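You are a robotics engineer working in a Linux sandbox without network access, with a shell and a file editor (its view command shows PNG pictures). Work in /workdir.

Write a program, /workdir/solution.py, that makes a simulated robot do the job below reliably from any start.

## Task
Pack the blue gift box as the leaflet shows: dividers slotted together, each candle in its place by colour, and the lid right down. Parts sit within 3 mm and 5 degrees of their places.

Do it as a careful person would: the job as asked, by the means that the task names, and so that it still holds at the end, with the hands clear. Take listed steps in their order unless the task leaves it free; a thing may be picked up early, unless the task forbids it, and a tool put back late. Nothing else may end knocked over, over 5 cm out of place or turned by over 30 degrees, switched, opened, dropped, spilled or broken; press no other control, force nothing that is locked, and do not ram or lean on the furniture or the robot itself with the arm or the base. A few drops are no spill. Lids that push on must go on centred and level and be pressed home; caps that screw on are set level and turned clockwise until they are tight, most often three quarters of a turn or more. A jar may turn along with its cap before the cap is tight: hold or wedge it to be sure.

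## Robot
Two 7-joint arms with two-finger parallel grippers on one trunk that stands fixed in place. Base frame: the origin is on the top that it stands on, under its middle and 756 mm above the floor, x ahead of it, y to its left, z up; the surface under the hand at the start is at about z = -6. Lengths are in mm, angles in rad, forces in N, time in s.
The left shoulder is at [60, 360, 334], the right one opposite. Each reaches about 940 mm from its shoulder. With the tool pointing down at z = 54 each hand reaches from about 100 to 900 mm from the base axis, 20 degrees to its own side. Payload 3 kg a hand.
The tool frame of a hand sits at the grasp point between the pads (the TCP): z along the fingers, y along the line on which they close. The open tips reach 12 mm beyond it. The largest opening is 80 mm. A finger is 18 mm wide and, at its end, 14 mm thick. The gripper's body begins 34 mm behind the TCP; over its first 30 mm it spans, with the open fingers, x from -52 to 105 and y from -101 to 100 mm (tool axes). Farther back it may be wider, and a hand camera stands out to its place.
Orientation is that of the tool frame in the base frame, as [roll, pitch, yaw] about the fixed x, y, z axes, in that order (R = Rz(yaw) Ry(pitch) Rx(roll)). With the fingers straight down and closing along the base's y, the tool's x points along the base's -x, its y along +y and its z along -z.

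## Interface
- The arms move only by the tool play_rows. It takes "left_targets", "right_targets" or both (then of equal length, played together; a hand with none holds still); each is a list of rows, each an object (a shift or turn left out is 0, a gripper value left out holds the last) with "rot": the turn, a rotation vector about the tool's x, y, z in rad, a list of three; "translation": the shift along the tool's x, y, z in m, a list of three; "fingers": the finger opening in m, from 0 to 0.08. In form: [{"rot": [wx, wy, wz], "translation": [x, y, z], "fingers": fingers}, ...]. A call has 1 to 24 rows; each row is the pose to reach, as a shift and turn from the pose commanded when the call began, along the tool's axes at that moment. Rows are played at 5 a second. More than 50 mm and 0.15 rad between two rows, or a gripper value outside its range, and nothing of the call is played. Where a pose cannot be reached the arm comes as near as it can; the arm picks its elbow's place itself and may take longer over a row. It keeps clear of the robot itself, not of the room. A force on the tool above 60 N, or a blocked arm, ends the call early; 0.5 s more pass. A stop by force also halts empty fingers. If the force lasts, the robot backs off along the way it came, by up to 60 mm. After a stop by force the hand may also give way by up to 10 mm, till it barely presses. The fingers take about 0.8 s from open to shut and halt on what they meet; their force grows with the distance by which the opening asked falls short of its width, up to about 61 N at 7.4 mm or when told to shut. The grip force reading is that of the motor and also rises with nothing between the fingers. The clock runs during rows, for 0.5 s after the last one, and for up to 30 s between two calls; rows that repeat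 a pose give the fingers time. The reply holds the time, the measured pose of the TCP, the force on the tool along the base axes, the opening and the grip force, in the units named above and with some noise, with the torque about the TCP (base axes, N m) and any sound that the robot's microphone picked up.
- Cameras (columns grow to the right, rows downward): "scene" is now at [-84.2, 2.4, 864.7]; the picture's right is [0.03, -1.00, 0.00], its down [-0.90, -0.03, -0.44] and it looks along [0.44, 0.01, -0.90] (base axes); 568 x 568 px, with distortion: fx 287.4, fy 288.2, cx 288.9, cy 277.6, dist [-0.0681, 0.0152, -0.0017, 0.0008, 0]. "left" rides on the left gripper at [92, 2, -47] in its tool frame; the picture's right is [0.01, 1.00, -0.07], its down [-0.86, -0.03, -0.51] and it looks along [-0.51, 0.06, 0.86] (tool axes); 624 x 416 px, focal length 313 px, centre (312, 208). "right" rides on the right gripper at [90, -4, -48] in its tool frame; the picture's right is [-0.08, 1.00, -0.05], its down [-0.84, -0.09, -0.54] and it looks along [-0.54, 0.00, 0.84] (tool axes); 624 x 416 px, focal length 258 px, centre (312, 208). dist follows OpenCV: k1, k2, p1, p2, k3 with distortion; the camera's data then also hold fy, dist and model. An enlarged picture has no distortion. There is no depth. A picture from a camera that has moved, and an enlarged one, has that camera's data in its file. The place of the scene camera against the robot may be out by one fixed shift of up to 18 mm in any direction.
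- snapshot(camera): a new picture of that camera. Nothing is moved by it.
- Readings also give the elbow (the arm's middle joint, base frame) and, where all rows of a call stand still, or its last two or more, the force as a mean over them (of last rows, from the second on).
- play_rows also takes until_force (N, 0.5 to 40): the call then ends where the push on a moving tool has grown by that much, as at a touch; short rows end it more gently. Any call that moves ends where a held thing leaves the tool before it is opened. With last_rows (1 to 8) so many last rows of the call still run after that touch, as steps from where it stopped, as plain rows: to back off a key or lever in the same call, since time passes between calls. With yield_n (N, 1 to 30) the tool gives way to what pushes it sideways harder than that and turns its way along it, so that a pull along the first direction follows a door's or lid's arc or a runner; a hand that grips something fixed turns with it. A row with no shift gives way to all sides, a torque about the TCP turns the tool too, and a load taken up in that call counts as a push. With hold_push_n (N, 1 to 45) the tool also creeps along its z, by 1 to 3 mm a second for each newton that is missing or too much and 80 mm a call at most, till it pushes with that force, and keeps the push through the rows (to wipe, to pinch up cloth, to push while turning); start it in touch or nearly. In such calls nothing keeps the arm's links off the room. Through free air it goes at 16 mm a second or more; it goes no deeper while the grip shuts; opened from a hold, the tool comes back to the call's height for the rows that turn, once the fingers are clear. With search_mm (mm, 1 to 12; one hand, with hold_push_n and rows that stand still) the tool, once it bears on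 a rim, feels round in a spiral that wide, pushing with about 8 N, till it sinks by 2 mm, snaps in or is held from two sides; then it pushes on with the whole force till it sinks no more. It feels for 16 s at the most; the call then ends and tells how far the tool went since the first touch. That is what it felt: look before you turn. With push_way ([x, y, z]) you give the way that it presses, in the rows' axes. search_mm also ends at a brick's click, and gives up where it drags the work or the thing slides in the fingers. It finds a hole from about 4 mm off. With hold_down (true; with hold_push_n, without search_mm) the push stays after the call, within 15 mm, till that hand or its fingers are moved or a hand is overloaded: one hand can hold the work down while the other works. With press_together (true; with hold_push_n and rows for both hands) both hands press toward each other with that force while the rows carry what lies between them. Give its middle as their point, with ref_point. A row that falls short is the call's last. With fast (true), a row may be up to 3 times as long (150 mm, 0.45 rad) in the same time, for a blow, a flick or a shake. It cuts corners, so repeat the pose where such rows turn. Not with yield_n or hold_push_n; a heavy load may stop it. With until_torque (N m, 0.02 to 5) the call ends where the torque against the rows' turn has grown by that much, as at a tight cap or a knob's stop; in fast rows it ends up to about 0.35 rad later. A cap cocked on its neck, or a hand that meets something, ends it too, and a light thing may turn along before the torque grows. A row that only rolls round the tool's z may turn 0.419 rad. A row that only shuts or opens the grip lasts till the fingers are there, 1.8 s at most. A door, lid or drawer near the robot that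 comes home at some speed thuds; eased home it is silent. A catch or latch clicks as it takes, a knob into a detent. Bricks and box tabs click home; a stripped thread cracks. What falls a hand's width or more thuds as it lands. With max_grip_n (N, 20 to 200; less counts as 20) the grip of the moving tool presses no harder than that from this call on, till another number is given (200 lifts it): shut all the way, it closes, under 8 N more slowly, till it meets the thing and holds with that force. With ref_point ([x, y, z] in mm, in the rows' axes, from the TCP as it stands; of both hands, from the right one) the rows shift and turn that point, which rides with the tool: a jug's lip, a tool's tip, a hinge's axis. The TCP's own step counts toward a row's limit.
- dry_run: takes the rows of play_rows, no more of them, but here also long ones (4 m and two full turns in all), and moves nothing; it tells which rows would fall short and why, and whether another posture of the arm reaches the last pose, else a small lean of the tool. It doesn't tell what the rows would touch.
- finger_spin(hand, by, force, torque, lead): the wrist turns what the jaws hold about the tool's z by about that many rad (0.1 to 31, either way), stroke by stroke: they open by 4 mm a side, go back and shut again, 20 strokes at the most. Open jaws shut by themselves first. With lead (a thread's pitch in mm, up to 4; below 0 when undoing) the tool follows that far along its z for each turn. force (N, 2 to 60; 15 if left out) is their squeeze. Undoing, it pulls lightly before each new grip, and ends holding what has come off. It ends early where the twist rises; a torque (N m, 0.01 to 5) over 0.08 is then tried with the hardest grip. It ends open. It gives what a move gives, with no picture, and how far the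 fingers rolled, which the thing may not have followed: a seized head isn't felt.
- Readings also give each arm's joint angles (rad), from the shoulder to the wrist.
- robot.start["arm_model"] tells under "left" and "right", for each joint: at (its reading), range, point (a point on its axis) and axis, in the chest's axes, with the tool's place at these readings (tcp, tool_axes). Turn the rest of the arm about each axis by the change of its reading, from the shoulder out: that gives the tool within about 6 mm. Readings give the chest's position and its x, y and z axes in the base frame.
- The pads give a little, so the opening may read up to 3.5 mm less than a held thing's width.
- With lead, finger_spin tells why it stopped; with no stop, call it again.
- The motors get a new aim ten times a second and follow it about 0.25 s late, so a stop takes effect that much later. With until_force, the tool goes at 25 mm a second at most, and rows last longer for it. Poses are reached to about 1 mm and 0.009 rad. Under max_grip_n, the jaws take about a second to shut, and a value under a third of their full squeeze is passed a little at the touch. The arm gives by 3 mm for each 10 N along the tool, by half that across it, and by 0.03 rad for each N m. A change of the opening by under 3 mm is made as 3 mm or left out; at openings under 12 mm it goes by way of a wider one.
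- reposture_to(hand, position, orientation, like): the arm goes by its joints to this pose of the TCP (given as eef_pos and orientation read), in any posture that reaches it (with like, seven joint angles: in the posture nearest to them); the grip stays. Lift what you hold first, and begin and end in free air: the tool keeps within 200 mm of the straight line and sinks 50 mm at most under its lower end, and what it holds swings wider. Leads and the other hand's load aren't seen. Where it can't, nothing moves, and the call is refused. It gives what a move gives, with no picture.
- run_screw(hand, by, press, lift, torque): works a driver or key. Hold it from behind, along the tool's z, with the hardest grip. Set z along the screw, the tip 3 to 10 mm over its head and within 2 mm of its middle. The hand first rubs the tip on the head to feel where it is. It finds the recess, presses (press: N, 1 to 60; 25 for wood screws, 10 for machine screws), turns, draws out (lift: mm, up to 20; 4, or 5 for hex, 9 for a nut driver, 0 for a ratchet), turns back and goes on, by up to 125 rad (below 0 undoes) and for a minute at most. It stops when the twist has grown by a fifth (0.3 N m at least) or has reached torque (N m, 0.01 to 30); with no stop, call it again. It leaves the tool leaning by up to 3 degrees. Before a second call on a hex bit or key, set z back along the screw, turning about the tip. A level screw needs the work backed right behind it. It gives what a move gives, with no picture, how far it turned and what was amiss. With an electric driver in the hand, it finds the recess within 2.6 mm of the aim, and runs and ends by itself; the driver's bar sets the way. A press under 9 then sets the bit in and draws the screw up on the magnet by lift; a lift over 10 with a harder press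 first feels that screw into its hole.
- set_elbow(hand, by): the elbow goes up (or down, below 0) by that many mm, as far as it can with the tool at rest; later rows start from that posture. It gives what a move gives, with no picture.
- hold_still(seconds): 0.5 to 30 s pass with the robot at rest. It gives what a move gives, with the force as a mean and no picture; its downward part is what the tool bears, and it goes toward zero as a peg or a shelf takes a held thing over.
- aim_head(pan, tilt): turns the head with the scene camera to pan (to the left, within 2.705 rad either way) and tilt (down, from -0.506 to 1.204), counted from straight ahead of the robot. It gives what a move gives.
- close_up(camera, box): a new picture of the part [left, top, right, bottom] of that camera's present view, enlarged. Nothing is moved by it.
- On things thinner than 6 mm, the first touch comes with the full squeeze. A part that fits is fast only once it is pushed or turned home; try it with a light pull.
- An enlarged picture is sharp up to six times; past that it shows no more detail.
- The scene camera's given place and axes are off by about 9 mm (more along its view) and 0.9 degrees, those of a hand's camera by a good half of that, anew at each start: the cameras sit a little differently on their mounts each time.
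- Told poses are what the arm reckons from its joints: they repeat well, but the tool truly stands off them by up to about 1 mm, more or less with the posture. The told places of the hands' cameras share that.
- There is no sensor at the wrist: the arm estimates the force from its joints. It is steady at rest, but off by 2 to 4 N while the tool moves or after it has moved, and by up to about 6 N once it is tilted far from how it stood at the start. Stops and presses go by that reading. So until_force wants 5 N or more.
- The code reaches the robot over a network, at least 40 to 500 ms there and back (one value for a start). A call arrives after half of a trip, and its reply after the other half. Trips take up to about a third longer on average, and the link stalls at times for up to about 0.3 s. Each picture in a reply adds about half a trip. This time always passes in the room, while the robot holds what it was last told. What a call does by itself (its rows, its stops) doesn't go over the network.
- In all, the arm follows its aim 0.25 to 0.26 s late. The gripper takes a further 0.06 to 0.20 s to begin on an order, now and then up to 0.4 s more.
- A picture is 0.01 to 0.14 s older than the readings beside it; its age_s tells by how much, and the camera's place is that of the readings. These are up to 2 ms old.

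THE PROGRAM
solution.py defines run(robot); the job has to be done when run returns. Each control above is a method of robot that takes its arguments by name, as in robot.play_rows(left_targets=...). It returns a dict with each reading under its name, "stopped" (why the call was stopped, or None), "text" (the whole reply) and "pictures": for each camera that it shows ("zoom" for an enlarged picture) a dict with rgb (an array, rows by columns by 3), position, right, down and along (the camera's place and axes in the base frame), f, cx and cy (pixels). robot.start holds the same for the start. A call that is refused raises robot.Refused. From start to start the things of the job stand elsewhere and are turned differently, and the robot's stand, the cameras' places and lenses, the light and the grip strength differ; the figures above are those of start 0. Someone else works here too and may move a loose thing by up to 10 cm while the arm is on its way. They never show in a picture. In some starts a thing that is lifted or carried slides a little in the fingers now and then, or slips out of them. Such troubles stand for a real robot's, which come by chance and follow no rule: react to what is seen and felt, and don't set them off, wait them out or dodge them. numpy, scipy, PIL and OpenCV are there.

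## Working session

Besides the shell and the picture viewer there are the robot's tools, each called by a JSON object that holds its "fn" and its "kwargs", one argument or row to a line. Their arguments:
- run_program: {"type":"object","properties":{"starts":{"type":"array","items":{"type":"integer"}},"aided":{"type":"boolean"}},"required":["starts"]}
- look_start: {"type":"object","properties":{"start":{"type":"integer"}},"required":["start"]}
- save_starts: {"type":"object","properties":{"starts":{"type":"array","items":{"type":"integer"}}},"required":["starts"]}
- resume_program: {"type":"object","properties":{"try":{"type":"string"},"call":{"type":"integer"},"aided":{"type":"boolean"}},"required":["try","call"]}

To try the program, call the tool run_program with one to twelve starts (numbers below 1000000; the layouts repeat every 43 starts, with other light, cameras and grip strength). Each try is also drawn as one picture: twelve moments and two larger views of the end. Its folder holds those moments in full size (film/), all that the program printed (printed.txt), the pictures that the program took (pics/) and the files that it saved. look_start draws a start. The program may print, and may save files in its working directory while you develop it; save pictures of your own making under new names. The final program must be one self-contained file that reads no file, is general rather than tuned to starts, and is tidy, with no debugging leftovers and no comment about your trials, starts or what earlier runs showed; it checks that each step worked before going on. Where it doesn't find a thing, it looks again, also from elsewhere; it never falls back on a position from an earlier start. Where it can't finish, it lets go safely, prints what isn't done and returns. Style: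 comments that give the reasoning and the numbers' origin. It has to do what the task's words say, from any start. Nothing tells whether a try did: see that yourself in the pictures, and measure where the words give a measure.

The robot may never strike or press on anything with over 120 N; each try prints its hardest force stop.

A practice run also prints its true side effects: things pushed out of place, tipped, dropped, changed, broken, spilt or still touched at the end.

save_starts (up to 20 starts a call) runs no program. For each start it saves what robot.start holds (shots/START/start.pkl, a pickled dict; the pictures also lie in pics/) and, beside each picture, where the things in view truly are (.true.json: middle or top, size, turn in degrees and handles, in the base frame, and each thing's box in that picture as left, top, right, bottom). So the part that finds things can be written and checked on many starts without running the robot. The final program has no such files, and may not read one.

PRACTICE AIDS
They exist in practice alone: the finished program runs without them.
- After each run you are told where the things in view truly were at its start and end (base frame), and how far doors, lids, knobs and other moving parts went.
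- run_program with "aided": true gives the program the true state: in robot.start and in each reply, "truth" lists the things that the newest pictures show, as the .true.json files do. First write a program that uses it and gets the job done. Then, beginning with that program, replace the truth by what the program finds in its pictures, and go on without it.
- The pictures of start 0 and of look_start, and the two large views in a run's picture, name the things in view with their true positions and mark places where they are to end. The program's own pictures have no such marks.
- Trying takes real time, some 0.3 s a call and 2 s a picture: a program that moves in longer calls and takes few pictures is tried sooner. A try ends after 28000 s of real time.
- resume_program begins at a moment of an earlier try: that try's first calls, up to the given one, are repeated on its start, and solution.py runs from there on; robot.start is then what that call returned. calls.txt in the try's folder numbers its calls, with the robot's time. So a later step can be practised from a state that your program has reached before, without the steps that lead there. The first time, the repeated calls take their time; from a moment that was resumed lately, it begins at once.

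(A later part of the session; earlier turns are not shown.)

```bash
cd /workdir && cat dev/p3_sight.py
```

```text
# ------------------------------------------------------------------- sight
# Pictures are used as logarithms of their colours: a step across an edge is then the same
# under any exposure and colour cast. A tone says which way that step must go, seen from the
# edge's inner side.

LIGHT = np.array([1, 1, 1]) / 3
BLUE = np.array([-0.5, -0.5, 1])
PURPLE = np.array([0.5, -1, 0.5])
RED = np.array([1.0, -1, 0])
YELLOW = -BLUE
ANY = np.zeros(3)
FAINTEST = 0.045  # the weakest step that counts as an edge: about three times the grain

# The materials' RED and BLUE tones, and how far light and shade may shift each of the two.
COLOURS = {"purple": (0.24, 0.22, 0.15, 0.18), "yellow": (0.16, -0.95, 0.18, 0.38),
           "cream": (0.05, -0.17, 0.13, 0.24), "blue": (-0.11, 0.26, 0.15, 0.17),
           "brown": (0.26, -0.50, 0.17, 0.32), "white": (0.02, 0.0, 0.13, 0.2)}


def likeness(log, colour):
    red, blue, red_range, blue_range = COLOURS[colour]
    return 1 / (1 + (((log @ RED - red) / red_range) ** 2 + ((log @ BLUE - blue) / blue_range) ** 2) ** 2)


def strength(rise, tone):
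    """The size of a step in colour, counted the tone's way; with no tone, any way."""
    return np.where(tone.any(-1), (rise * tone).sum(-1),
                    0.7 * np.hypot(rise @ LIGHT, 1.5 * np.hypot(rise @ BLUE, rise @ RED)))


def cuts(solids, points, ways, begin=0.0):
    """Whether the lines from points along ways pass through a solid (pared by 0.15 mm, so that
    a thing does not hide its own edges)."""
    hit = np.zeros(len(points), bool)
    for planes in solids:
        height, rate = points @ planes[:, :3].T + planes[:, 3] + 0.15, ways @ planes[:, :3].T + 1e-12
        at = -height / rate
        hit |= np.where(rate < 0, at, begin).max(1, initial=begin) < np.where(rate > 0, at, 1).min(1, initial=1)
    return hit


def screened(balls, points, eye):
    """Whether spheres stand between points and an eye."""
    ways, to_ball = eye - points, balls[:, :3] - points[:, None]
    along = np.clip((to_ball * ways[:, None]).sum(-1) / (ways ** 2).sum(-1)[:, None], 0, 1)
    return (np.linalg.norm(to_ball - along[..., None] * ways[:, None], axis=-1) < balls[:, 3] + 1).any(1)


def sample(image, pixels):
    return cv2.remap(image, np.clip(pixels, -1e4, 1e4).astype(np.float32), None, cv2.INTER_LINEAR,
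                     borderMode=cv2.BORDER_REPLICATE)


class View:
    """A picture without distortion, its camera's pose, and the robot's spheres at that time."""

    def __init__(self, picture, correction, robot_spheres):
        self.told = told_pose(picture)
        self.frame = self.told @ correction
        gaps = np.linalg.norm(robot_spheres[:, :3] - self.eye, axis=1) - robot_spheres[:, 3]
        self.robot_spheres = robot_spheres[gaps > 10]  # all but the camera's own housing
        self.f, self.centre = picture["f"], np.array([picture["cx"], picture["cy"]]) - 0.5
        self.size = np.array(np.shape(picture["rgb"])[1::-1])
        # The offset keeps the grain of dark places from passing for edges.
        self.log = np.log(cv2.GaussianBlur(np.asarray(picture["rgb"], np.float32), (0, 0), 0.7) + 25)

    @property
    def eye(self):
        return self.frame[:3, 3]

    def project(self, points):
        local = carry(inv(self.frame), points)
        return self.centre + self.f * local[..., :2] / np.maximum(local[..., 2:], 1)

    def grain(self, point):
        """The mm that a pixel spans at a point."""
        return np.linalg.norm(point - self.eye) / self.f

    def holds(self, pixels):
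        return ((pixels > 3) & (pixels < self.size - 4)).all(-1)

    def shows(self, points, solids=()):
        return (self.holds(self.project(points)) & ~screened(self.robot_spheres, points, self.eye)
                & ~cuts(solids, points, self.eye - points))

    def colours(self, points):
        pixels = self.project(points)
        return sample(self.log, pixels.reshape(len(pixels), -1, 2)).reshape(np.shape(points))


def edge(a, b, inward, tone, outline=False, spacing=3.0):
    """Points on a straight edge, as rows: place, way along, way to the inner side, tone, and
    whether it counts only where it is the thing's outline."""
    a, b = np.array(a, float), np.array(b, float)
    count = max(1, int(np.linalg.norm(b - a) / spacing))
    places = a + np.outer((np.arange(count) + 0.5) / count, b - a)
    return np.c_[places, np.tile(np.r_[unit(b - a), unit(inward), tone, outline], (count, 1))]


def mirrored(*edges):
    """Edges of one quarter, mirrored into all four."""
    rows = np.vstack(edges)
    return np.vstack([rows * np.r_[[x, y, 1] * 3, [1] * 4] for x in (1, -1) for y in (1, -1)])


def loop(x, y, z, inward, upward, tone, outline=False, spacing=3.0):
    """A level rectangle of edges with the half sides x and y."""
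    return mirrored(edge([0, y, z], [x, y, z], [0, -inward, upward], tone, outline, spacing),
                    edge([x, 0, z], [x, y, z], [-inward, 0, upward], tone, outline, spacing))


def carry_edges(frame, rows):
    return np.c_[carry(frame, rows[:, :3]), rows[:, 3:6] @ frame[:3, :3].T, rows[:, 6:9] @ frame[:3, :3].T, rows[:, 9:]]


def facing_edges(thing, eye):
    """A thing's edges that it doesn't hide itself: their places in its own frame, and their rows
    in the base frame, with the inner side taken square to the line of sight."""
    local = thing.shape.edges(carry(np.linalg.inv(thing.scaled), eye))
    rows, own = carry_edges(thing.scaled, local), thing.solids
    points, ways = rows[:, :3], eye - rows[:, :3]
    across = np.cross(rows[:, 3:6], unit(ways))
    keep = ~cuts(own, points, ways) & (np.linalg.norm(across, axis=1) > 0.2)
    rows[:, 6:9] = unit(across) * np.where((across * rows[:, 6:9]).sum(1, keepdims=True) < 0, -1, 1)
    keep &= ~((rows[:, 12] > 0) & cuts(own, points - 0.6 * rows[:, 6:9], ways, begin=-1.0))
    return local[keep, :3], rows[keep]


def trace(view, thing, hiders, reach):
    """Seeks a thing's visible edges within `reach` mm of where its pose puts them. Returns
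    the edge points (thing's frame), the pixels found, their normals, and which were found."""
    local, rows = facing_edges(thing, view.eye)
    keep = view.shows(rows[:, :3], hiders)
    if keep.sum() < 3:
        return np.zeros((0, 3)), np.zeros((0, 2)), np.zeros((0, 2)), np.zeros(0, bool)
    points, along, across, tone = np.split(rows[keep, :12], 4, axis=1)
    pixels = view.project(points)
    tangent = unit(view.project(points + along) - pixels)
    normal = tangent[:, ::-1] * [1, -1]
    per_mm = ((view.project(points + across) - pixels) * normal).sum(1, keepdims=True)
    normal, per_mm = normal * np.sign(per_mm), abs(per_mm)
    ticks = np.arange(-20, 21)
    stride = np.maximum(0.6, reach * per_mm / 16)
    line = pixels[:, None] + (stride * ticks)[..., None] * normal[:, None]
    profile = np.mean([sample(view.log, line + (k * per_mm * tangent)[:, None])
                       for k in (-1, -0.5, 0, 0.5, 1)], axis=0)
    step = strength(4 * ndimage.gaussian_filter1d(profile, 1.0, axis=1, order=1), tone[:, None])
    off = abs(stride * ticks / per_mm) / reach
    peak = (step >= np.roll(step, 1, 1)) & (step > np.roll(step, -1, 1)) & (off <= 1) & (step > FAINTEST)
    # Of several steps the nearer one wins, unless it is much the weaker.
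    best = np.where(peak, np.sqrt(np.clip(step, 0, 0.4)) * (1 - 0.6 * off), -1).argmax(1).clip(1, 39)
    # A logarithm draws an edge toward its dark side, so its middle is taken on the plain values.
    plain = np.maximum(step, 0) * np.exp(profile @ LIGHT)
    weight = (plain * np.exp(-0.5 * ((ticks - ticks[best, None]) / 2.0) ** 2)) ** 2 + 1e-12
    found = (weight @ ticks / weight.sum(1))[:, None] * stride
    return local[keep], pixels + found * normal, normal / per_mm, peak.any(1)


def misses(view, thing, traced):
    """How far each edge point lies from the edge that was found for it, in mm."""
    points, pixels, normals, _ = traced
    return ((view.project(carry(thing.scaled, points)) - pixels) * normals).sum(1)


def support(views, thing, hiders=()):
    """The share of a thing's visible edge points that have an edge under them; nought where
    its colour is wrong, and None where less than a third of it is in sight."""
    hits, shades, seen = [], [], 0
    for view in views:
        near = max(0.7, 1.2 * view.grain(thing.middle))
        traced = trace(view, thing, hiders, 2 * near)
        if not len(traced[0]):
            continue
        normal = 1.3 * unit(traced[2])
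        ways = np.stack([normal, normal[:, ::-1] * [1, -1]])
        across, along = strength(sample(view.log, traced[1] + ways) - sample(view.log, traced[1] - ways), ANY)
        runs_right = along < 0.4 * across + FAINTEST / 5
        hits += list(traced[3] & runs_right & (abs(misses(view, thing, traced)) < near))
        seen += len(traced[0]) / len(facing_edges(thing, view.eye)[0])
        for colour, spots in thing.shape.patches.items():
            spots = carry(thing.scaled, spots)
            shades += list(likeness(view.colours(spots), colour)[view.shows(spots, hiders)])
    if seen < 1 / 3:
        return None
    return 0.0 if shades and np.mean(shades) < 0.3 else float(np.mean(hits))


def solve(pairs, traces, setter, spread, x, reach):
    """One robust least-squares step from x toward laying things' edges on the traced ones."""
    def errors(values):
        setter(values)
        return np.concatenate([misses(*pair, traced)[traced[3]] for pair, traced in zip(pairs, traces)])

    miss, move = errors(x), np.zeros(len(x))
    slopes = np.array([errors(x + 1e-3 * nudge) - miss for nudge in np.diag(spread)]).T / 1e-3
    for tolerance in reach * np.geomspace(0.6, 0.15, 6):
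        # Neighbouring points err alike, so each counts as a tenth of a measurement.
        weight = 0.1 / tolerance ** 2 / (1 + ((miss + slopes @ move) / tolerance) ** 2) ** 1.5
        move = -np.linalg.solve((slopes.T * weight) @ slopes + np.eye(len(x)), (slopes.T * weight) @ miss + x / spread)
    setter(x + move * spread)
    return x + move * spread


def adjust(pairs, setter, spread, reach, hiders=lambda thing: (), x=None):
    """Fits things to views. `setter(x)` moves things or cameras by the numbers x, which are
    expected within `spread` of zero. Edges are sought within `reach` mm, then ever nearer."""
    x = np.zeros(len(spread)) if x is None else x
    finest = max(1.0, 2 * min(view.grain(thing.middle) for view, thing in pairs))
    reach = max(reach, finest)
    for reach in np.geomspace(reach, finest, 2 + int(2.5 * np.log(reach / finest))):
        setter(x)
        traces = [trace(view, thing, hiders(thing), reach) for view, thing in pairs]
        x = solve(pairs, traces, setter, np.array(spread, float), x, reach)
    return x


def fit(views, thing, hiders, reach, lean=1e-4, rise=12):
    """Fits one thing, which may lean by about `lean` rad and stand `rise` mm higher or lower.
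    Returns its support."""
    begin, middle = thing.frame, thing.middle

    def setter(x):
        thing.frame = about(middle, twist(x)) @ begin

    adjust([(view, thing) for view in views], setter, [2 * reach, 2 * reach, rise, lean, lean, 0.3], reach, lambda _: hiders)
    return support(views, thing, hiders)


class Chart:
    """A view redrawn from above, at any level. A thing's level edges look the same there
    wherever it stands, so one stencil can be slid over the whole zone (lowest and highest x, y)."""

    def __init__(self, view, zone, cell, border):
        self.view, self.cell, self.pad = view, cell, int(border / cell) + 2
        axes = [np.arange(low - self.pad * cell, high + self.pad * cell, cell) for low, high in np.transpose(zone)]
        self.grid = np.stack(np.meshgrid(*axes, 0, indexing="ij"), -1)[:, :, 0]
        self.middle = self.grid.mean((0, 1))
        self.soft = cv2.GaussianBlur(view.log, (0, 0), 0.4 * cell / view.grain(self.middle))
        self.level, self.edge_map, self.colour_map = map(functools.cache, (self.level, self.edge_map, self.colour_map))

    def level(self, z):
        pixels = self.view.project(self.grid + Z * z)
        image = sample(self.soft, pixels)
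        slopes = [cv2.Sobel(image, -1, *order) / 4 for order in ((0, 1), (1, 0))]
        return image, slopes, self.view.holds(pixels)

    def edge_map(self, z, tone, sector):
        _, (dx, dy), inside = self.level(z)
        c, s = float(np.cos(sector * np.pi / 8)), float(np.sin(sector * np.pi / 8))
        tones = np.float32([tone] if any(tone) else [0.7 * LIGHT, BLUE, RED])
        across, along = (cv2.transform(rise, tones) for rise in (c * dx + s * dy, c * dy - s * dx))
        if not any(tone):
            across, along = (np.sqrt(np.einsum("ijk,ijk->ij", rise, rise)) for rise in (across, along))
        return cv2.dilate(np.clip((across - 1.5 * abs(along)) / 0.1, 0, 1) * inside, np.ones((2, 2)))

    def colour_map(self, z, colour):
        image, _, inside = self.level(z)
        return np.float32(likeness(image, colour) * inside)

    def window(self, image, offset):
        i, j = self.pad + np.round(offset[:2] / self.cell).astype(int)
        return image[i:len(image) + i - 2 * self.pad, j:image.shape[1] + j - 2 * self.pad]

    def guesses(self, shape, rest, span):
        """(score, pose) of the places where a shape that rests so may be, at any of `span` rad."""
        best = yaws = 0
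        for yaw in np.arange(0, span + 1e-3, min(0.27, 2 * self.cell / shape.radius)):
            thing = Thing(shape, flat(*self.middle, yaw) @ rest)
            rows = facing_edges(thing, self.view.eye)[1]
            # Edges at the foot of a small thing show or hide with its place in the zone.
            rows = rows[(abs(rows[:, 5]) < 0.3) & ((rows[:, 2] > thing.middle[2] - 12) | (shape is LEAFLET))]
            edges = []
            for row in rows[::1 + len(rows) // 60]:
                normal = np.cross(Z, row[3:6]) * np.sign(np.cross(Z, row[3:6]) @ row[6:9])
                sector = round(np.arctan2(normal[1], normal[0]) * 8 / np.pi) % (16 if row[9:12].any() else 8)
                edges.append(self.window(self.edge_map(5 * round(row[2] / 5), tuple(row[9:12]), sector), row[:3] - self.middle))
            shades = [self.window(self.colour_map(10 * round(spot[2] / 10), colour), spot - self.middle)
                      for colour, spots in shape.patches.items() for spot in carry(thing.scaled, spots)] or [1]
            score = sum(edges) / len(edges) * np.sqrt(sum(shades) / len(shades))
            best, yaws = np.maximum(best, score), np.where(score > best, yaw, yaws)
        smooth = cv2.GaussianBlur(best, (0, 0), 0.6)
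        tops = np.argwhere((smooth == cv2.dilate(smooth, np.ones((9, 9)))) & (best > 0.2))
        places = self.window(self.grid, np.zeros(2))
        return [(best[i, j], flat(*places[i, j], yaws[i, j]) @ rest) for i, j in tops]
```

```bash
cd /workdir && cat dev/p4_parts.py
```

```text
# ------------------------------------------------------------------- parts
# The sizes are those of a set whose box is 148.5 mm long, measured from pictures. A set may be
# some percent larger or smaller; its scale is measured on the box. Each part's frame has its
# origin under its middle, x along its length and z up.

BOARD = 10.8                           # thickness of the two boards on the bench
FLOOR, LEDGE, RIM = 2.3, 20.8, 34.1    # heights in the box; the lid comes down on the ledge
PITCH = 46.8                           # from one cell of the box to the next
CARD = 30.9                            # height of a divider, which is 2 mm thick
WAX_RADIUS, WAX = 19.5, 48.3           # a candle's radius and its height without the wick
LID_TOP = 43.4


class Shape:
    """What a kind of part looks like. `rests` lists (pose, span): how it may lie on the bench,
    and through what angle it has to be turned to meet all cases."""

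    def __init__(self, name, count, solids, bounds, edges, patches, rests):
        self.name, self.count, self.solids, self.patches, self.rests = name, count, solids, patches, rests
        self.rows = np.vstack(edges)
        self.low, self.high = np.array(bounds, float)
        self.hull = block(*bounds)
        self.corners = np.array(list(itertools.product(*zip(*bounds))), float)
        self.radius = np.linalg.norm(self.high - self.low) / 2

    def edges(self, eye):
        return self.rows


class Thing:
    """A shape at a pose. `trust` is the support that it had when last seen, nought if it is lost.
    A thing in the rack, in the box or in a hand has that as its `holder`."""
    set_scale = 1.0

    def __init__(self, shape, frame=np.eye(4)):
        self.shape, self.frame = shape, frame
        self.trust, self.holder, self.tries = 0.0, None, 0

    @property
    def scale(self):
        return 1.0 if self.shape is LEAFLET else self.set_scale

    @property
    def scaled(self):
        return self.frame * ([self.scale] * 3 + [1])

    @property
    def middle(self):
        return self.corners.mean(0)

    @property
    def corners(self):
        return carry(self.scaled, self.shape.corners)

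    @property
    def solids(self):
        return moved(self.frame, [planes * [1, 1, 1, self.scale] for planes in self.shape.solids])

    @property
    def spheres(self):
        """Spheres over it, in its own frame."""
        low, high = self.shape.low * self.scale, self.shape.high * self.scale
        radius = max(8, min(high - low) / 2)
        rows = [np.linspace(min(a + radius, (a + b) / 2), max(b - radius, (a + b) / 2), int(np.ceil((b - a) / radius / 1.5)))
                for a, b in zip(low, high)]
        return spheres(*rows, radius * 1.15)

    @property
    def foot(self):
        return carry(self.scaled, self.shape.rows[:, :3] if isinstance(self.shape, Candle) else self.shape.corners)[:, 2].min()

    @property
    def upright(self):
        return self.frame[2, 2] > 0.8

    @property
    def hull(self):
        return self.shape.hull * [1, 1, 1, self.scale] @ inv(self.frame)


def make_box():
    """A blue tray with a cream liner that stands out of it as a lip, bevelled at its top."""
    x, y, lip_x, lip_y, bevel, top_x, top_y, in_x, in_y = 74.25, 50.87, 71.4, 48.05, 32.3, 71.0, 47.6, 69.1, 45.7
    walls = [block([in_x, -y, 0], [x, y, LEDGE]), block([in_x, -top_y, 0], [top_x + 0.1, top_y, RIM]),
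             block([-x, in_y, 0], [x, y, LEDGE]), block([-top_x, in_y, 0], [top_x, top_y + 0.1, RIM]),
             block([64.5, -4.5, 0], [in_x, 4.5, RIM])]  # the pair of ribs that guides the long divider
    return Shape("box", 1, [block([-x, -y, 0], [x, y, FLOOR])] + walls + moved(turn(Z * np.pi), walls),
                 ([-x, -y, 0], [x, y, RIM]),
                 [loop(x, y, 0, 1, 1, BLUE, True), loop(x, y, LEDGE, 1, -1, BLUE, True),
                  mirrored(edge([x, y, 0], [x, y, LEDGE], [-1, -1, 0], BLUE, True)),
                  loop(lip_x, lip_y, LEDGE, 1, 1, LIGHT), loop(lip_x, lip_y, bevel, 1, 1, LIGHT),
                  loop(top_x, top_y, RIM, 1, 0, LIGHT), loop(in_x, in_y, RIM, -1, 0, LIGHT),
                  loop(in_x, in_y, FLOOR, 1, 0, LIGHT)],
                 {}, [(np.eye(4), np.pi)])


def make_lid():
    """Blue, with a crossed yellow ribbon 16 mm wide and a bow along its length."""
    x, y, top, ribbon = 74.25, 50.8, LID_TOP, 8
    return Shape("lid", 1, [block([-x, -y, 0], [x, y, top]), block([-44, -9, top], [44, 9, top + 20])],
                 ([-x, -y, 0], [x, y, top]),
                 [loop(x, y, 0, 1, 1, BLUE, True), loop(x, y, top, 1, -1, BLUE, True),
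                  mirrored(edge([x, y, 0], [x, y, top], [-1, -1, 0], BLUE, True),
                           edge([46, ribbon, top], [x, ribbon, top], -Y, YELLOW),
                           edge([ribbon, 11, top], [ribbon, y, top], -X, YELLOW),
                           edge([x, ribbon, 0], [x, ribbon, top], -Y, YELLOW),
                           edge([ribbon, y, 0], [ribbon, y, top], -X, YELLOW))],
                 {"blue": list(itertools.product([-45, 45], [-32, 32], [top]))}, [(shift(0, 0, BOARD), np.pi)])


def make_divider(name, count, half, slot):
    """A card with cut corners. The long one has two slots from above, `slot` mm from its middle;
    the short one has one from below. Each slot goes half way."""
    brown = YELLOW / 2 + RED / 2
    low, high = (CARD / 2, CARD - 3) if slot else (3, CARD / 2)
    stretches = {CARD: [(0, slot - 4), (slot + 4, half - 3)] if slot else [(0, half - 3)],
                 0: [(0 if slot else 4, half - 3)]}
    edges = [edge([half, 1, 3], [half, 1, CARD - 3], [-1, -1, 0], brown, True, 2)]
    edges += [edge([a, 1, z], [b, 1, z], [0, -1, -1 if z else 1], brown, True)
              for z, spans in stretches.items() for a, b in spans]
    edges += [edge([slot + side * 1.3, 1, low], [slot + side * 1.3, 1, high], [side, -1, 0], brown, True)
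              for side in ((-1, 1) if slot else (1,))]
    return Shape(name, count, [block([-half, -1, 0], [half, 1, CARD])], ([-half, -1, 0], [half, 1, CARD]),
                 [mirrored(*edges)], {"brown": list(itertools.product([-35, -12, 12, 35], [0], [20]))},
                 [(shift(0, CARD / 2, BOARD / 2) @ turn(X * np.pi / 2), np.pi)])


def make_rack():
    """The block in whose three grooves the dividers stand, on the near half of a dark board."""
    bounds = [-82, -58, 0], [82, 58, 11.3]
    return Shape("rack", 1, [block(*bounds), block([-128, -177, -BOARD], [128, 100, 0])], bounds,
                 [loop(82, 58, 11.3, 1, 0, LIGHT + RED)],
                 {"brown": list(itertools.product([-65, 65], [-45, -20, 20], [11.3]))}, [(shift(0, 0, BOARD), np.pi)])


def make_board():
    """The pale wooden board that the lid lies on. Its sides may each be a tenth longer or shorter."""
    return Shape("board", 1, [], ([-136, -133, 0], [136, 133, BOARD]), [loop(136, 133, BOARD, 1, 0, RED / 2, spacing=8)],
                 {}, [(turn(Z * -0.5), 1.0)])


class Candle(Shape):
    def __init__(self, colour, tone):
        self.tone = tone
        angles = np.arange(36) * np.pi / 18
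        out = np.c_[np.cos(angles), np.sin(angles), 0 * angles]
        rings = [np.c_[out * WAX_RADIUS + Z * z, np.cross(Z, out), -out, np.zeros((36, 4))] for z in (0.8, WAX)]
        lying = shift(-WAX / 2, 0, WAX_RADIUS + BOARD / 3) @ turn(Y * np.pi / 2)
        super().__init__(f"{colour} candle", 2, [drum(WAX_RADIUS - 0.35, 0.8, WAX), drum(1, WAX, WAX + 6)],
                         ([-WAX_RADIUS, -WAX_RADIUS, 0], [WAX_RADIUS, WAX_RADIUS, WAX]), rings,
                         {colour: [(0, y, z) for y in (-7, 7) for z in (10, 27, 44)]},
                         [(shift(0, 0, BOARD / 2), 0), (lying, np.pi)])
        self.hull = drum(WAX_RADIUS, 0, WAX)

    def edges(self, eye):
        """Its two rims, and the two lines along which the eye's sight grazes its side."""
        bearing, half = np.arctan2(eye[1], eye[0]), np.arccos(WAX_RADIUS / max(np.hypot(*eye[:2]), WAX_RADIUS))
        sides = [WAX_RADIUS * np.array([np.cos(a), np.sin(a), 0]) for a in (bearing - half, bearing + half)]
        rings = self.rows.copy()
        side_shows = ((eye - rings[:, :3]) * rings[:, 6:9]).sum(1) < 0
        end_shows = (eye[2] - rings[:, 2]) * (rings[:, 2] - WAX / 2) > 0
        rings[side_shows != end_shows, 9:12] = self.tone
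        rings[:, 8] = np.sign(WAX / 2 - rings[:, 2])
        return np.vstack([rings] + [edge(side + 2 * Z, side + (WAX - 2) * Z, -side, self.tone) for side in sides])


# The leaflet is an A3 sheet on an easel. SHEET takes its own frame (x to the right from its
# middle, y up from its lower edge) into that of the easel, whose base is 193 mm deep.
SHEET = shift(0, -100, 11) @ turn(X * np.radians(58.7))


def make_leaflet():
    easel = np.r_[block([-210, -100, 0], [210, 96, 264]), moved(SHEET, [np.array([[0, 0, 1, 0]])])[0]]
    shape = Shape("leaflet", 1, [easel], ([-210, -100, 0], [210, 96, 266]),
                  [carry_edges(SHEET @ shift(0, 148.5, 0), loop(210, 148.5, 0, 1, 0, LIGHT, spacing=10)),
                   carry_edges(SHEET @ shift(124, 63, 0), loop(68, 46.5, 0, 1, 0, -LIGHT, spacing=10))],
                  {"blue": carry(SHEET, [[85, 40, 0], [160, 40, 0], [85, 92, 0], [160, 92, 0], [-70, 55, 0], [-10, 42, 0]]),
                   "white": carry(SHEET, [[100, 282, 0], [180, 282, 0], [-165, 232, 0]])},
                  [(turn(Z * (-np.pi / 2 - 0.8)), 1.6)])  # it faces the robot
    shape.hull = easel
    return shape


BOX, LID, RACK, LID_BOARD, LEAFLET = make_box(), make_lid(), make_rack(), make_board(), make_leaflet()
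LONG, SHORT = make_divider("long divider", 1, 68.35, PITCH / 2), make_divider("short divider", 2, 45.0, 0)
CANDLES = {"purple": Candle("purple", PURPLE), "yellow": Candle("yellow", YELLOW), "cream": Candle("cream", ANY)}
GROOVES = [(LONG, 43.3), (SHORT, 0.0), (SHORT, -43.3)]  # where they stand across the rack, 2.6 mm over its foot
```

```bash
cd /workdir && cat dev/p5_bench.py
```

```text
# --------------------------------------------------------------- the bench
# Limits on a thing's support. A thing that is there has 0.7 to 1; chance edges give up to 0.55.
SURE, LIKELY, GONE = 0.75, 0.58, 0.4
CLEARING = 60  # room for a lying candle and the open fingers beside it


def lens_matrix(picture):
    return np.array([[picture["f"], 0, picture["cx"]], [0, picture.get("fy", picture["f"]), picture["cy"]], [0, 0, 1]])


def distortion(picture):
    return np.array(picture.get("dist", np.zeros(5)), float)


def around(point, half):
    return np.array([point[:2] - half, point[:2] + half])


def margin(points, by):
    return (np.asarray(points, float)[:, None] + by * np.r_[np.eye(3), -np.eye(3)]).reshape(-1, 3)


def overlap(one, other):
    """Whether two things would fill the same room: a point well inside one lies in the other."""
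    return any(clearance((a.corners + a.middle) / 2, 0, [b.hull]) < 0 for a, b in ((one, other), (other, one)))


def bare(colours):
    """Where a plan view has the bench's own hue, in light or shade."""
    return (np.hypot(colours @ RED, colours @ BLUE) < 0.06) & (abs(colours @ LIGHT) < 0.6)


def wick_strength(view, candle, hiders):
    """How plainly a thin line stands out of a candle's top; None where that is out of sight."""
    wick = carry(candle.scaled, np.outer(WAX + np.arange(2.5, 6.6), Z))
    if not view.shows(wick, [candle.hull, *hiders]).all():
        return None
    across = unit(np.cross(candle.frame[:3, 2], view.eye - wick[0]))
    profile = view.colours(wick[:, None] + np.outer(np.linspace(-4, 4, 33), across)).mean(0)
    left, middle, right = profile[:-14], profile[7:-7], profile[14:]
    return (np.minimum(strength(middle - left, ANY), strength(middle - right, ANY)) - strength(left - right, ANY) / 2).max()


class Bench:
    """What is known of the bench and the things on it, and the looking that keeps it true."""

    def __init__(self, rig):
        self.rig = rig
        self.height = -6.0  # as the robot's description has it, until the box's foot is measured
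        self.corrections = {camera: np.eye(4) for camera in rig.lenses}
        self.things = [Thing(shape) for shape in (BOX, RACK, LID, LEAFLET, LONG, SHORT, *CANDLES.values())
                       for _ in range(shape.count)]
        self.box, self.rack, self.lid, self.leaflet = self.things[:4]
        self.rack_filled = False
        self.cloth, self.board = [], []
        self.clearings = []  # places that were seen to have only bare bench within CLEARING mm
        self.mistakes = []   # things that a closer look didn't bear out
        first = rig.lenses["scene"]
        straight = cv2.undistort(np.asarray(first["rgb"]), lens_matrix(first), distortion(first), None,
                                 lens_matrix(dict(first, fy=first["f"])))
        self.first_view = self.view("scene", dict(first, rgb=straight))
        self.find_outline()

    def view(self, camera, picture):
        arms = self.rig.arms.values()
        return View(picture, self.corrections[camera], np.vstack([POLE[:3], *(np.r_[arm.body(), arm.column] for arm in arms)]))

    def look(self, camera, points=None):
        """A new picture, enlarged as far as the points and the lens (six times) allow."""
        lens = self.rig.lenses[camera]
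        size = np.array(np.shape(lens["rgb"])[1::-1], float)
        low, high = 0 * size, size
        if points is not None:
            arm = self.rig.arms.get(camera)
            frame = arm.tool @ arm.mount if arm else told_pose(lens) @ self.corrections[camera]
            local = np.maximum(carry(inv(frame), points), [-np.inf, -np.inf, 1])
            pixels = cv2.projectPoints(local, np.zeros(3), np.zeros(3), lens_matrix(lens), distortion(lens))[0][:, 0]
            low, high = np.clip(pixels.min(0), 0, size), np.clip(pixels.max(0), 0, size)
        half = size / 2 * max(*(high - low) / size, 1 / 6)
        middle = np.clip((low + high) / 2, half, size - half)
        reply = self.rig.call("close_up", camera=camera, box=np.r_[middle - half, middle + half].tolist())
        return self.view(camera, reply["pictures"]["zoom"])

    def plan_view(self, view):
        """A scene picture from above: places, and colours against the bench's own, which is
        taken between the arms' feet, where little stands."""
        grid = np.stack(np.meshgrid(np.arange(-100, 1000, 4), np.arange(-900, 900, 4), self.height, indexing="ij"), -1)[:, :, 0]
        colours = cv2.GaussianBlur(view.colours(grid), (0, 0), 1)
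        return grid, colours - np.median(colours[(abs(grid[..., :2] - [150, 0]) < [70, 200]).all(-1)], axis=0)

    def find_outline(self):
        """Fences the arms in over the bench: a wall stands at its far edge and furniture close
        beside it. Behind the robot the elbows have room."""
        grid, colours = self.plan_view(self.first_view)
        pieces = ndimage.label(ndimage.binary_opening(bare(colours), iterations=3))[0]
        ahead = pieces[(abs(grid[..., :2] - [300, 0]) < [300, 480]).all(-1)]
        middle, sides, degrees = cv2.minAreaRect(np.float32(grid[np.isin(pieces, ahead[ahead > 0])][:, :2]))
        self.outline = cv2.boxPoints((middle, sides, degrees))
        frame = flat(*middle, 0, np.radians((degrees + 45) % 90 - 45))
        depth, width = carry(inv(frame), np.c_[self.outline, np.zeros(4)]).max(0)[:2]
        self.fence = moved(frame, np.array([[[-1, 0, 0, depth - 20]], [[0, -1, 0, width + 15]], [[0, 1, 0, width + 15]]]))
        self.fence.append(np.array([[1.0, 0, 0, 280]]))

    def find_cloth(self):
        """The yellowest patch over 70 mm wide is the heap of cloth, unless it is the wood round
        the rack or the lid. It is kept clear of as a mound 150 mm high."""
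        grid, colours = self.plan_view(self.first_view)
        warm = ndimage.binary_closing(colours @ YELLOW > 0.3, iterations=2) & (grid[..., 0] > 100)
        pieces, count = ndimage.label(ndimage.binary_opening(warm, cv2.getStructuringElement(cv2.MORPH_ELLIPSE, (17, 17))))
        self.cloth = []
        if not count:
            return
        places = grid[pieces == 1 + np.argmax(ndimage.mean(colours @ (YELLOW - RED / 2), pieces, range(1, count + 1)))]
        if all(np.linalg.norm(places.mean(0) - thing.middle) > 200 for thing in (self.rack, self.lid) if thing.trust):
            mound = drum(0, self.height, self.height + 150)
            mound[:16, 2] = 0.4
            mound[:16, 3] = -(places @ mound[:16, :3].T).max(0) - 20
            self.cloth = [mound / np.linalg.norm(mound[:, :3], axis=1, keepdims=True)]

    def find_board(self):
        """Finds the outline of the board under the lid, starting from the middle of the wood round it."""
        view = self.look("scene", margin([self.lid.middle], 260))
        grid, colours = self.plan_view(view)
        wood = np.float32(colours @ RED > 0.2) * (np.linalg.norm(grid - self.lid.middle, axis=-1) < 260)
        share = cv2.blur(wood, (68, 68))
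        middle, best = grid[share > 0.95 * share.max()].mean(0), LIKELY
        for yaw in (-0.2, 0, 0.2):
            board = Thing(LID_BOARD, flat(*middle))

            def setter(x):
                board.frame = flat(*middle) @ flat(x[0], x[1], 0, yaw + x[2]) @ np.diag([1 + x[3], 1 + x[4], 1, 1])

            adjust([(view, board)], setter, [40, 40, 0.2, 0.1, 0.1], 35, lambda _: self.hiders())
            trust = support([view], board, self.hiders()) or 0
            if trust > best:
                best, self.board = trust, [block([-139, -136, 0], [139, 136, BOARD + 1]) @ np.linalg.inv(board.frame)]

    def find_clearings(self):
        """The roomiest places of bare bench, where a part can be put down for a new grip."""
        zone = np.array([[60, -480], [560, 480]])
        view = self.look("scene", list(itertools.product(*zone.T, [self.height])))
        grid, colours = self.plan_view(view)
        free = ndimage.binary_closing(bare(colours)) & ((grid[..., :2] > zone[0]) & (grid[..., :2] < zone[1])).all(-1)
        free &= clearance(grid[:, :, None] + 8 * Z, 0, self.solids()[1:]) > 0
        room, self.clearings = 4 * ndimage.distance_transform_edt(free), []
        while room.max() > CLEARING and len(self.clearings) < 3:
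            self.clearings.append(grid[np.unravel_index(room.argmax(), room.shape)])
            room[np.linalg.norm(grid - self.clearings[-1], axis=-1) < 2 * CLEARING] = 0

    def known(self, *but):
        return [thing for thing in self.things if thing.trust and thing not in but]

    def hiders(self, *but):
        return [solid for thing in self.known(*but) for solid in thing.solids]

    def solids(self, *but):
        """What the arms keep clear of. Until the boards are found, they may be anywhere."""
        standing = [thing for thing in self.known(*but) if not isinstance(thing.holder, Arm)]
        ground = self.height + (1 if self.board and self.rack.trust else BOARD)
        out = [np.array([[0, 0, 1, -ground]]), *self.board, *self.fence, *self.cloth]
        if not self.leaflet.trust:
            out.append(block([420, -1e3, -50], [1e3, 1e3, LEAFLET.high[2]]))
        return out + [solid for thing in standing for solid in thing.solids]

    def move(self, thing, frame):
        """Notes a thing's new pose; what it holds has gone along."""
        for held in self.things:
            if held.holder is thing:
                held.frame = frame @ inv(thing.frame) @ held.frame
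        thing.frame = frame

    def lose(self, thing):
        self.mistakes.append(Thing(thing.shape, thing.frame))
        thing.trust = 0.0

    def ground(self, thing):
        """The height of the bench or the board under a thing."""
        boards = self.board + self.rack.solids[1:] * bool(self.rack.trust)
        on_board = thing.shape is RACK or clearance(np.array([[*thing.middle[:2], self.height + 5]]), 0, boards) < 0
        return self.height + BOARD * on_board

    def fit_resting(self, view, thing, hiders, reach):
        """One view tells a thing's distance only to some percent. Within that, the thing is taken
        to rest on the ground, which makes its place much more exact. Returns its support."""
        trust = fit([view], thing, hiders, reach) or 0
        way = thing.middle - view.eye
        slide = (self.ground(thing) - thing.foot) / way[2]
        if trust < GONE or abs(slide) > 0.05:
            return trust
        thing.frame = shift(*way * slide) @ thing.frame
        return max(trust, fit([view], thing, hiders, 3, rise=0.1) or 0)

    def refit(self, views, thing, reach, lean=0):
        """Measures a thing near where it was, and returns whether it is still there."""
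        trial, hiders = Thing(thing.shape, thing.frame), self.hiders(thing)
        trust = fit(views, trial, hiders, reach, lean) or 0 if lean else self.fit_resting(views[0], trial, hiders, reach)
        if trust >= LIKELY:
            self.move(thing, trial.frame)
            thing.trust = max(thing.trust, trust)
        return trust >= LIKELY

    def check(self, view):
        """Counts the loose things as lost that a view shows to be gone."""
        for thing in self.known(self.leaflet):
            if thing.holder is None and view.grain(thing.middle) < 2:
                hiders = self.hiders(thing)
                trust = support([view], thing, hiders)
                if trust is not None and trust < GONE and (fit([view], Thing(thing.shape, thing.frame), hiders, 8) or 0) < GONE:
                    thing.trust = 0.0

    def candidates(self, chart, shape):
        """The likeliest guesses for a shape, each fitted, with its support as its trust."""
        settled = [thing for thing in self.known() if thing.trust >= SURE and getattr(thing.holder, "shape", None) is not shape]
        hiders = [solid for thing in settled for solid in thing.solids]
        found = []
        for rest, span in shape.rests:
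            guesses = sorted(chart.guesses(shape, shift(0, 0, self.height) @ rest, span), key=lambda guess: -guess[0])
            things = (Thing(shape, frame) for _, frame in guesses)
            things = (thing for thing in things if chart.view.shows(thing.middle[None], hiders)[0]
                      and cv2.pointPolygonTest(self.outline, thing.middle[:2], False) > 0
                      and not any(overlap(thing, other) for other in settled))
            for thing in itertools.islice(things, 2 + shape.count):
                contents = []
                if shape in (BOX, RACK):
                    # They look the same both ways round, and keep the nearer way with what they hold.
                    old = self.box if shape is BOX else self.rack
                    thing.frame = thing.frame @ turn(Z * np.pi * (old.frame[:3, 0] @ thing.frame[:3, 0] < 0))
                    contents = moved(thing.frame @ inv(old.frame), [held.hull for held in self.things if held.holder is old])
                if shape is LEAFLET:
                    thing.trust = fit([chart.view], thing, hiders, 3.2 * chart.cell, 0.03) or 0
                else:
                    thing.trust = self.fit_resting(chart.view, thing, hiders + contents, 3.2 * chart.cell)
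                doubted = any(wrong.shape is shape and overlap(wrong, thing) for wrong in self.mistakes)
                found += [thing] if thing.trust >= (SURE if doubted else LIKELY) else []
        return found

    def seek(self, view, zone, shapes):
        """Looks in a zone for those things of the shapes that are lost or doubtful."""
        def open_things(shape):
            return [thing for thing in self.things if thing.shape is shape and thing.holder is None and thing.trust < SURE]

        shapes = [shape for shape in shapes if open_things(shape)]
        if not shapes:
            return
        radius = max(shape.radius for shape in shapes)
        chart = Chart(view, zone, max(2.5, radius / 42), 1.1 * radius)
        found = [thing for shape in shapes for thing in self.candidates(chart, shape)]
        for new in sorted(found, key=lambda thing: -thing.trust):
            own = open_things(new.shape)
            rivals = [thing for thing in self.known() if thing.holder not in own and overlap(thing, new)]
            old = min(own, key=lambda thing: (thing not in rivals, thing.trust), default=None)
            if old and all(thing.trust < new.trust and thing.holder is None for thing in (old, *rivals)):
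                for thing in rivals:
                    thing.trust = 0.0
                self.move(old, new.frame)
                old.trust = new.trust

    def review(self, view, zone):
        self.check(view)
        self.seek(view, zone, [BOX, LID, RACK])
        self.seek(view, zone, [*CANDLES.values()] + [LONG, SHORT] * self.rack_filled)

    def half(self, side):
        """The zone of the bench ahead of the robot and to one side."""
        low, high = self.outline.min(0), self.outline.max(0)
        return np.array([[70, -90 if side > 0 else low[1]], [high[0] - 60, high[1] if side > 0 else 90]])

    def survey(self, side):
        (x0, y0), (x1, y1) = zone = self.half(side)
        self.review(self.look("scene", list(itertools.product([x0, x1], [y0, y1], [self.height]))), zone)

    def fill_rack(self):
        """Enters the dividers as standing in the rack's grooves."""
        if self.rack.frame[0, 1] > 0:
            self.rack.frame = self.rack.frame @ turn(Z * np.pi)
        dividers = [thing for thing in self.things if thing.shape in (LONG, SHORT)]
        for thing, (_, y) in zip(dividers, GROOVES):
            thing.frame = self.rack.frame @ shift(0, y * thing.scale, 2.6 * thing.scale)
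            thing.holder, thing.trust = self.rack, SURE
        self.rack_filled = True

    def find_wick(self, view, candle):
        """Turns a lying candle's frame so that its top is the end with the wick. Returns whether
        the view tells: a wick has a strength of 0.1 or more, a plain end hardly any."""
        other_way = Thing(candle.shape, candle.frame @ shift(0, 0, WAX * candle.scale) @ turn(X * np.pi))
        top, foot = (wick_strength(view, way, self.hiders(candle)) for way in (candle, other_way))
        print("wick", top, foot)
        top, foot = (FAINTEST if end is None else end for end in (top, foot))
        if foot > top:
            candle.frame = other_way.frame
        return abs(top - foot) > FAINTEST / 2

    def read_leaflet(self, camera):
        """The candles' colours in the leaflet's step 4: back row, then front row, each from the
        left. None unless each is plain to see and each colour comes twice."""
        wax = np.array([[132, 216], [156, 211], [179, 205], [123, 200], [146, 195], [169, 190]])  # mm on the sheet
        spots = wax[:, None] + list(itertools.product(range(-6, 7, 2), range(-3, 4, 2)))
        spots = carry(SHEET, np.pad(spots, ((0, 0), (0, 0), (0, 1))))
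        view = self.look(camera, margin(self.leaflet.corners, 20))
        sheet = Thing(LEAFLET, self.leaflet.frame)
        if (fit([view], sheet, self.hiders(self.leaflet), 20, 0.03) or 0) < LIKELY:
            return None
        spots = carry(sheet.frame, spots)
        if not view.shows(spots[:, 0]).all():
            return None
        colours = np.median(view.colours(spots), axis=1)
        likes = np.array([likeness(colours, colour) for colour in CANDLES])
        order = [list(CANDLES)[i] for i in likes.argmax(0)]
        return order if likes.max(0).min() > 0.15 and sorted(order) == sorted([*CANDLES] * 2) else None

    def calibrate(self, sightings):
        """Finds how the cameras truly sit, the set's scale and the bench's height from views of
        the box. `sightings` holds (camera, view, the box as fitted in that view alone)."""
        cameras = list(dict.fromkeys(camera for camera, _, _ in sightings))
        begin, box, before = sightings[0][2].frame, Thing(BOX), dict(self.corrections)
        begin, scale = flat(*begin[:3, 3], yaw_of(begin)), Thing.set_scale
        pairs = [(view, box) for _, view, _ in sightings]
        traces = [trace(view, seen, [], 2) for _, view, seen in sightings]
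        corrections = {}

        def setter(x):
            box.frame, Thing.set_scale = begin @ flat(*x[:4]), scale + x[4]
            corrections.update({camera: before[camera] @ twist(six) for camera, six in zip(cameras, x[5:].reshape(-1, 6))})
            for camera, view, _ in sightings:
                view.frame = view.told @ corrections[camera]

        # The cameras' spreads are those of the robot's description.
        spread = np.r_[20, 20, 20, 0.05, 0.03,
                       np.ravel([[14] * 3 + [0.016] * 3 if camera == "scene" else [5] * 3 + [0.009] * 3 for camera in cameras])]
        x = np.zeros(len(spread))
        for reach in (30, 10, 4, 2):
            x = solve(pairs, traces, setter, spread, x, reach)
        adjust(pairs, setter, spread, 2, lambda _: self.hiders(self.box), x)
        if min(support([view], box, self.hiders(self.box)) or 0 for view, _ in pairs) < GONE:
            Thing.set_scale = scale
            raise Trouble("the views of the box don't agree")
        self.corrections.update(corrections)
        for arm in self.rig.arms.values():
            arm.mount = arm.mount @ inv(before[arm.name]) @ self.corrections[arm.name]
        self.box.frame, self.height = box.frame, box.frame[2, 3]
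        self.first_view.frame = self.first_view.told @ self.corrections["scene"]
        self.find_outline()
```

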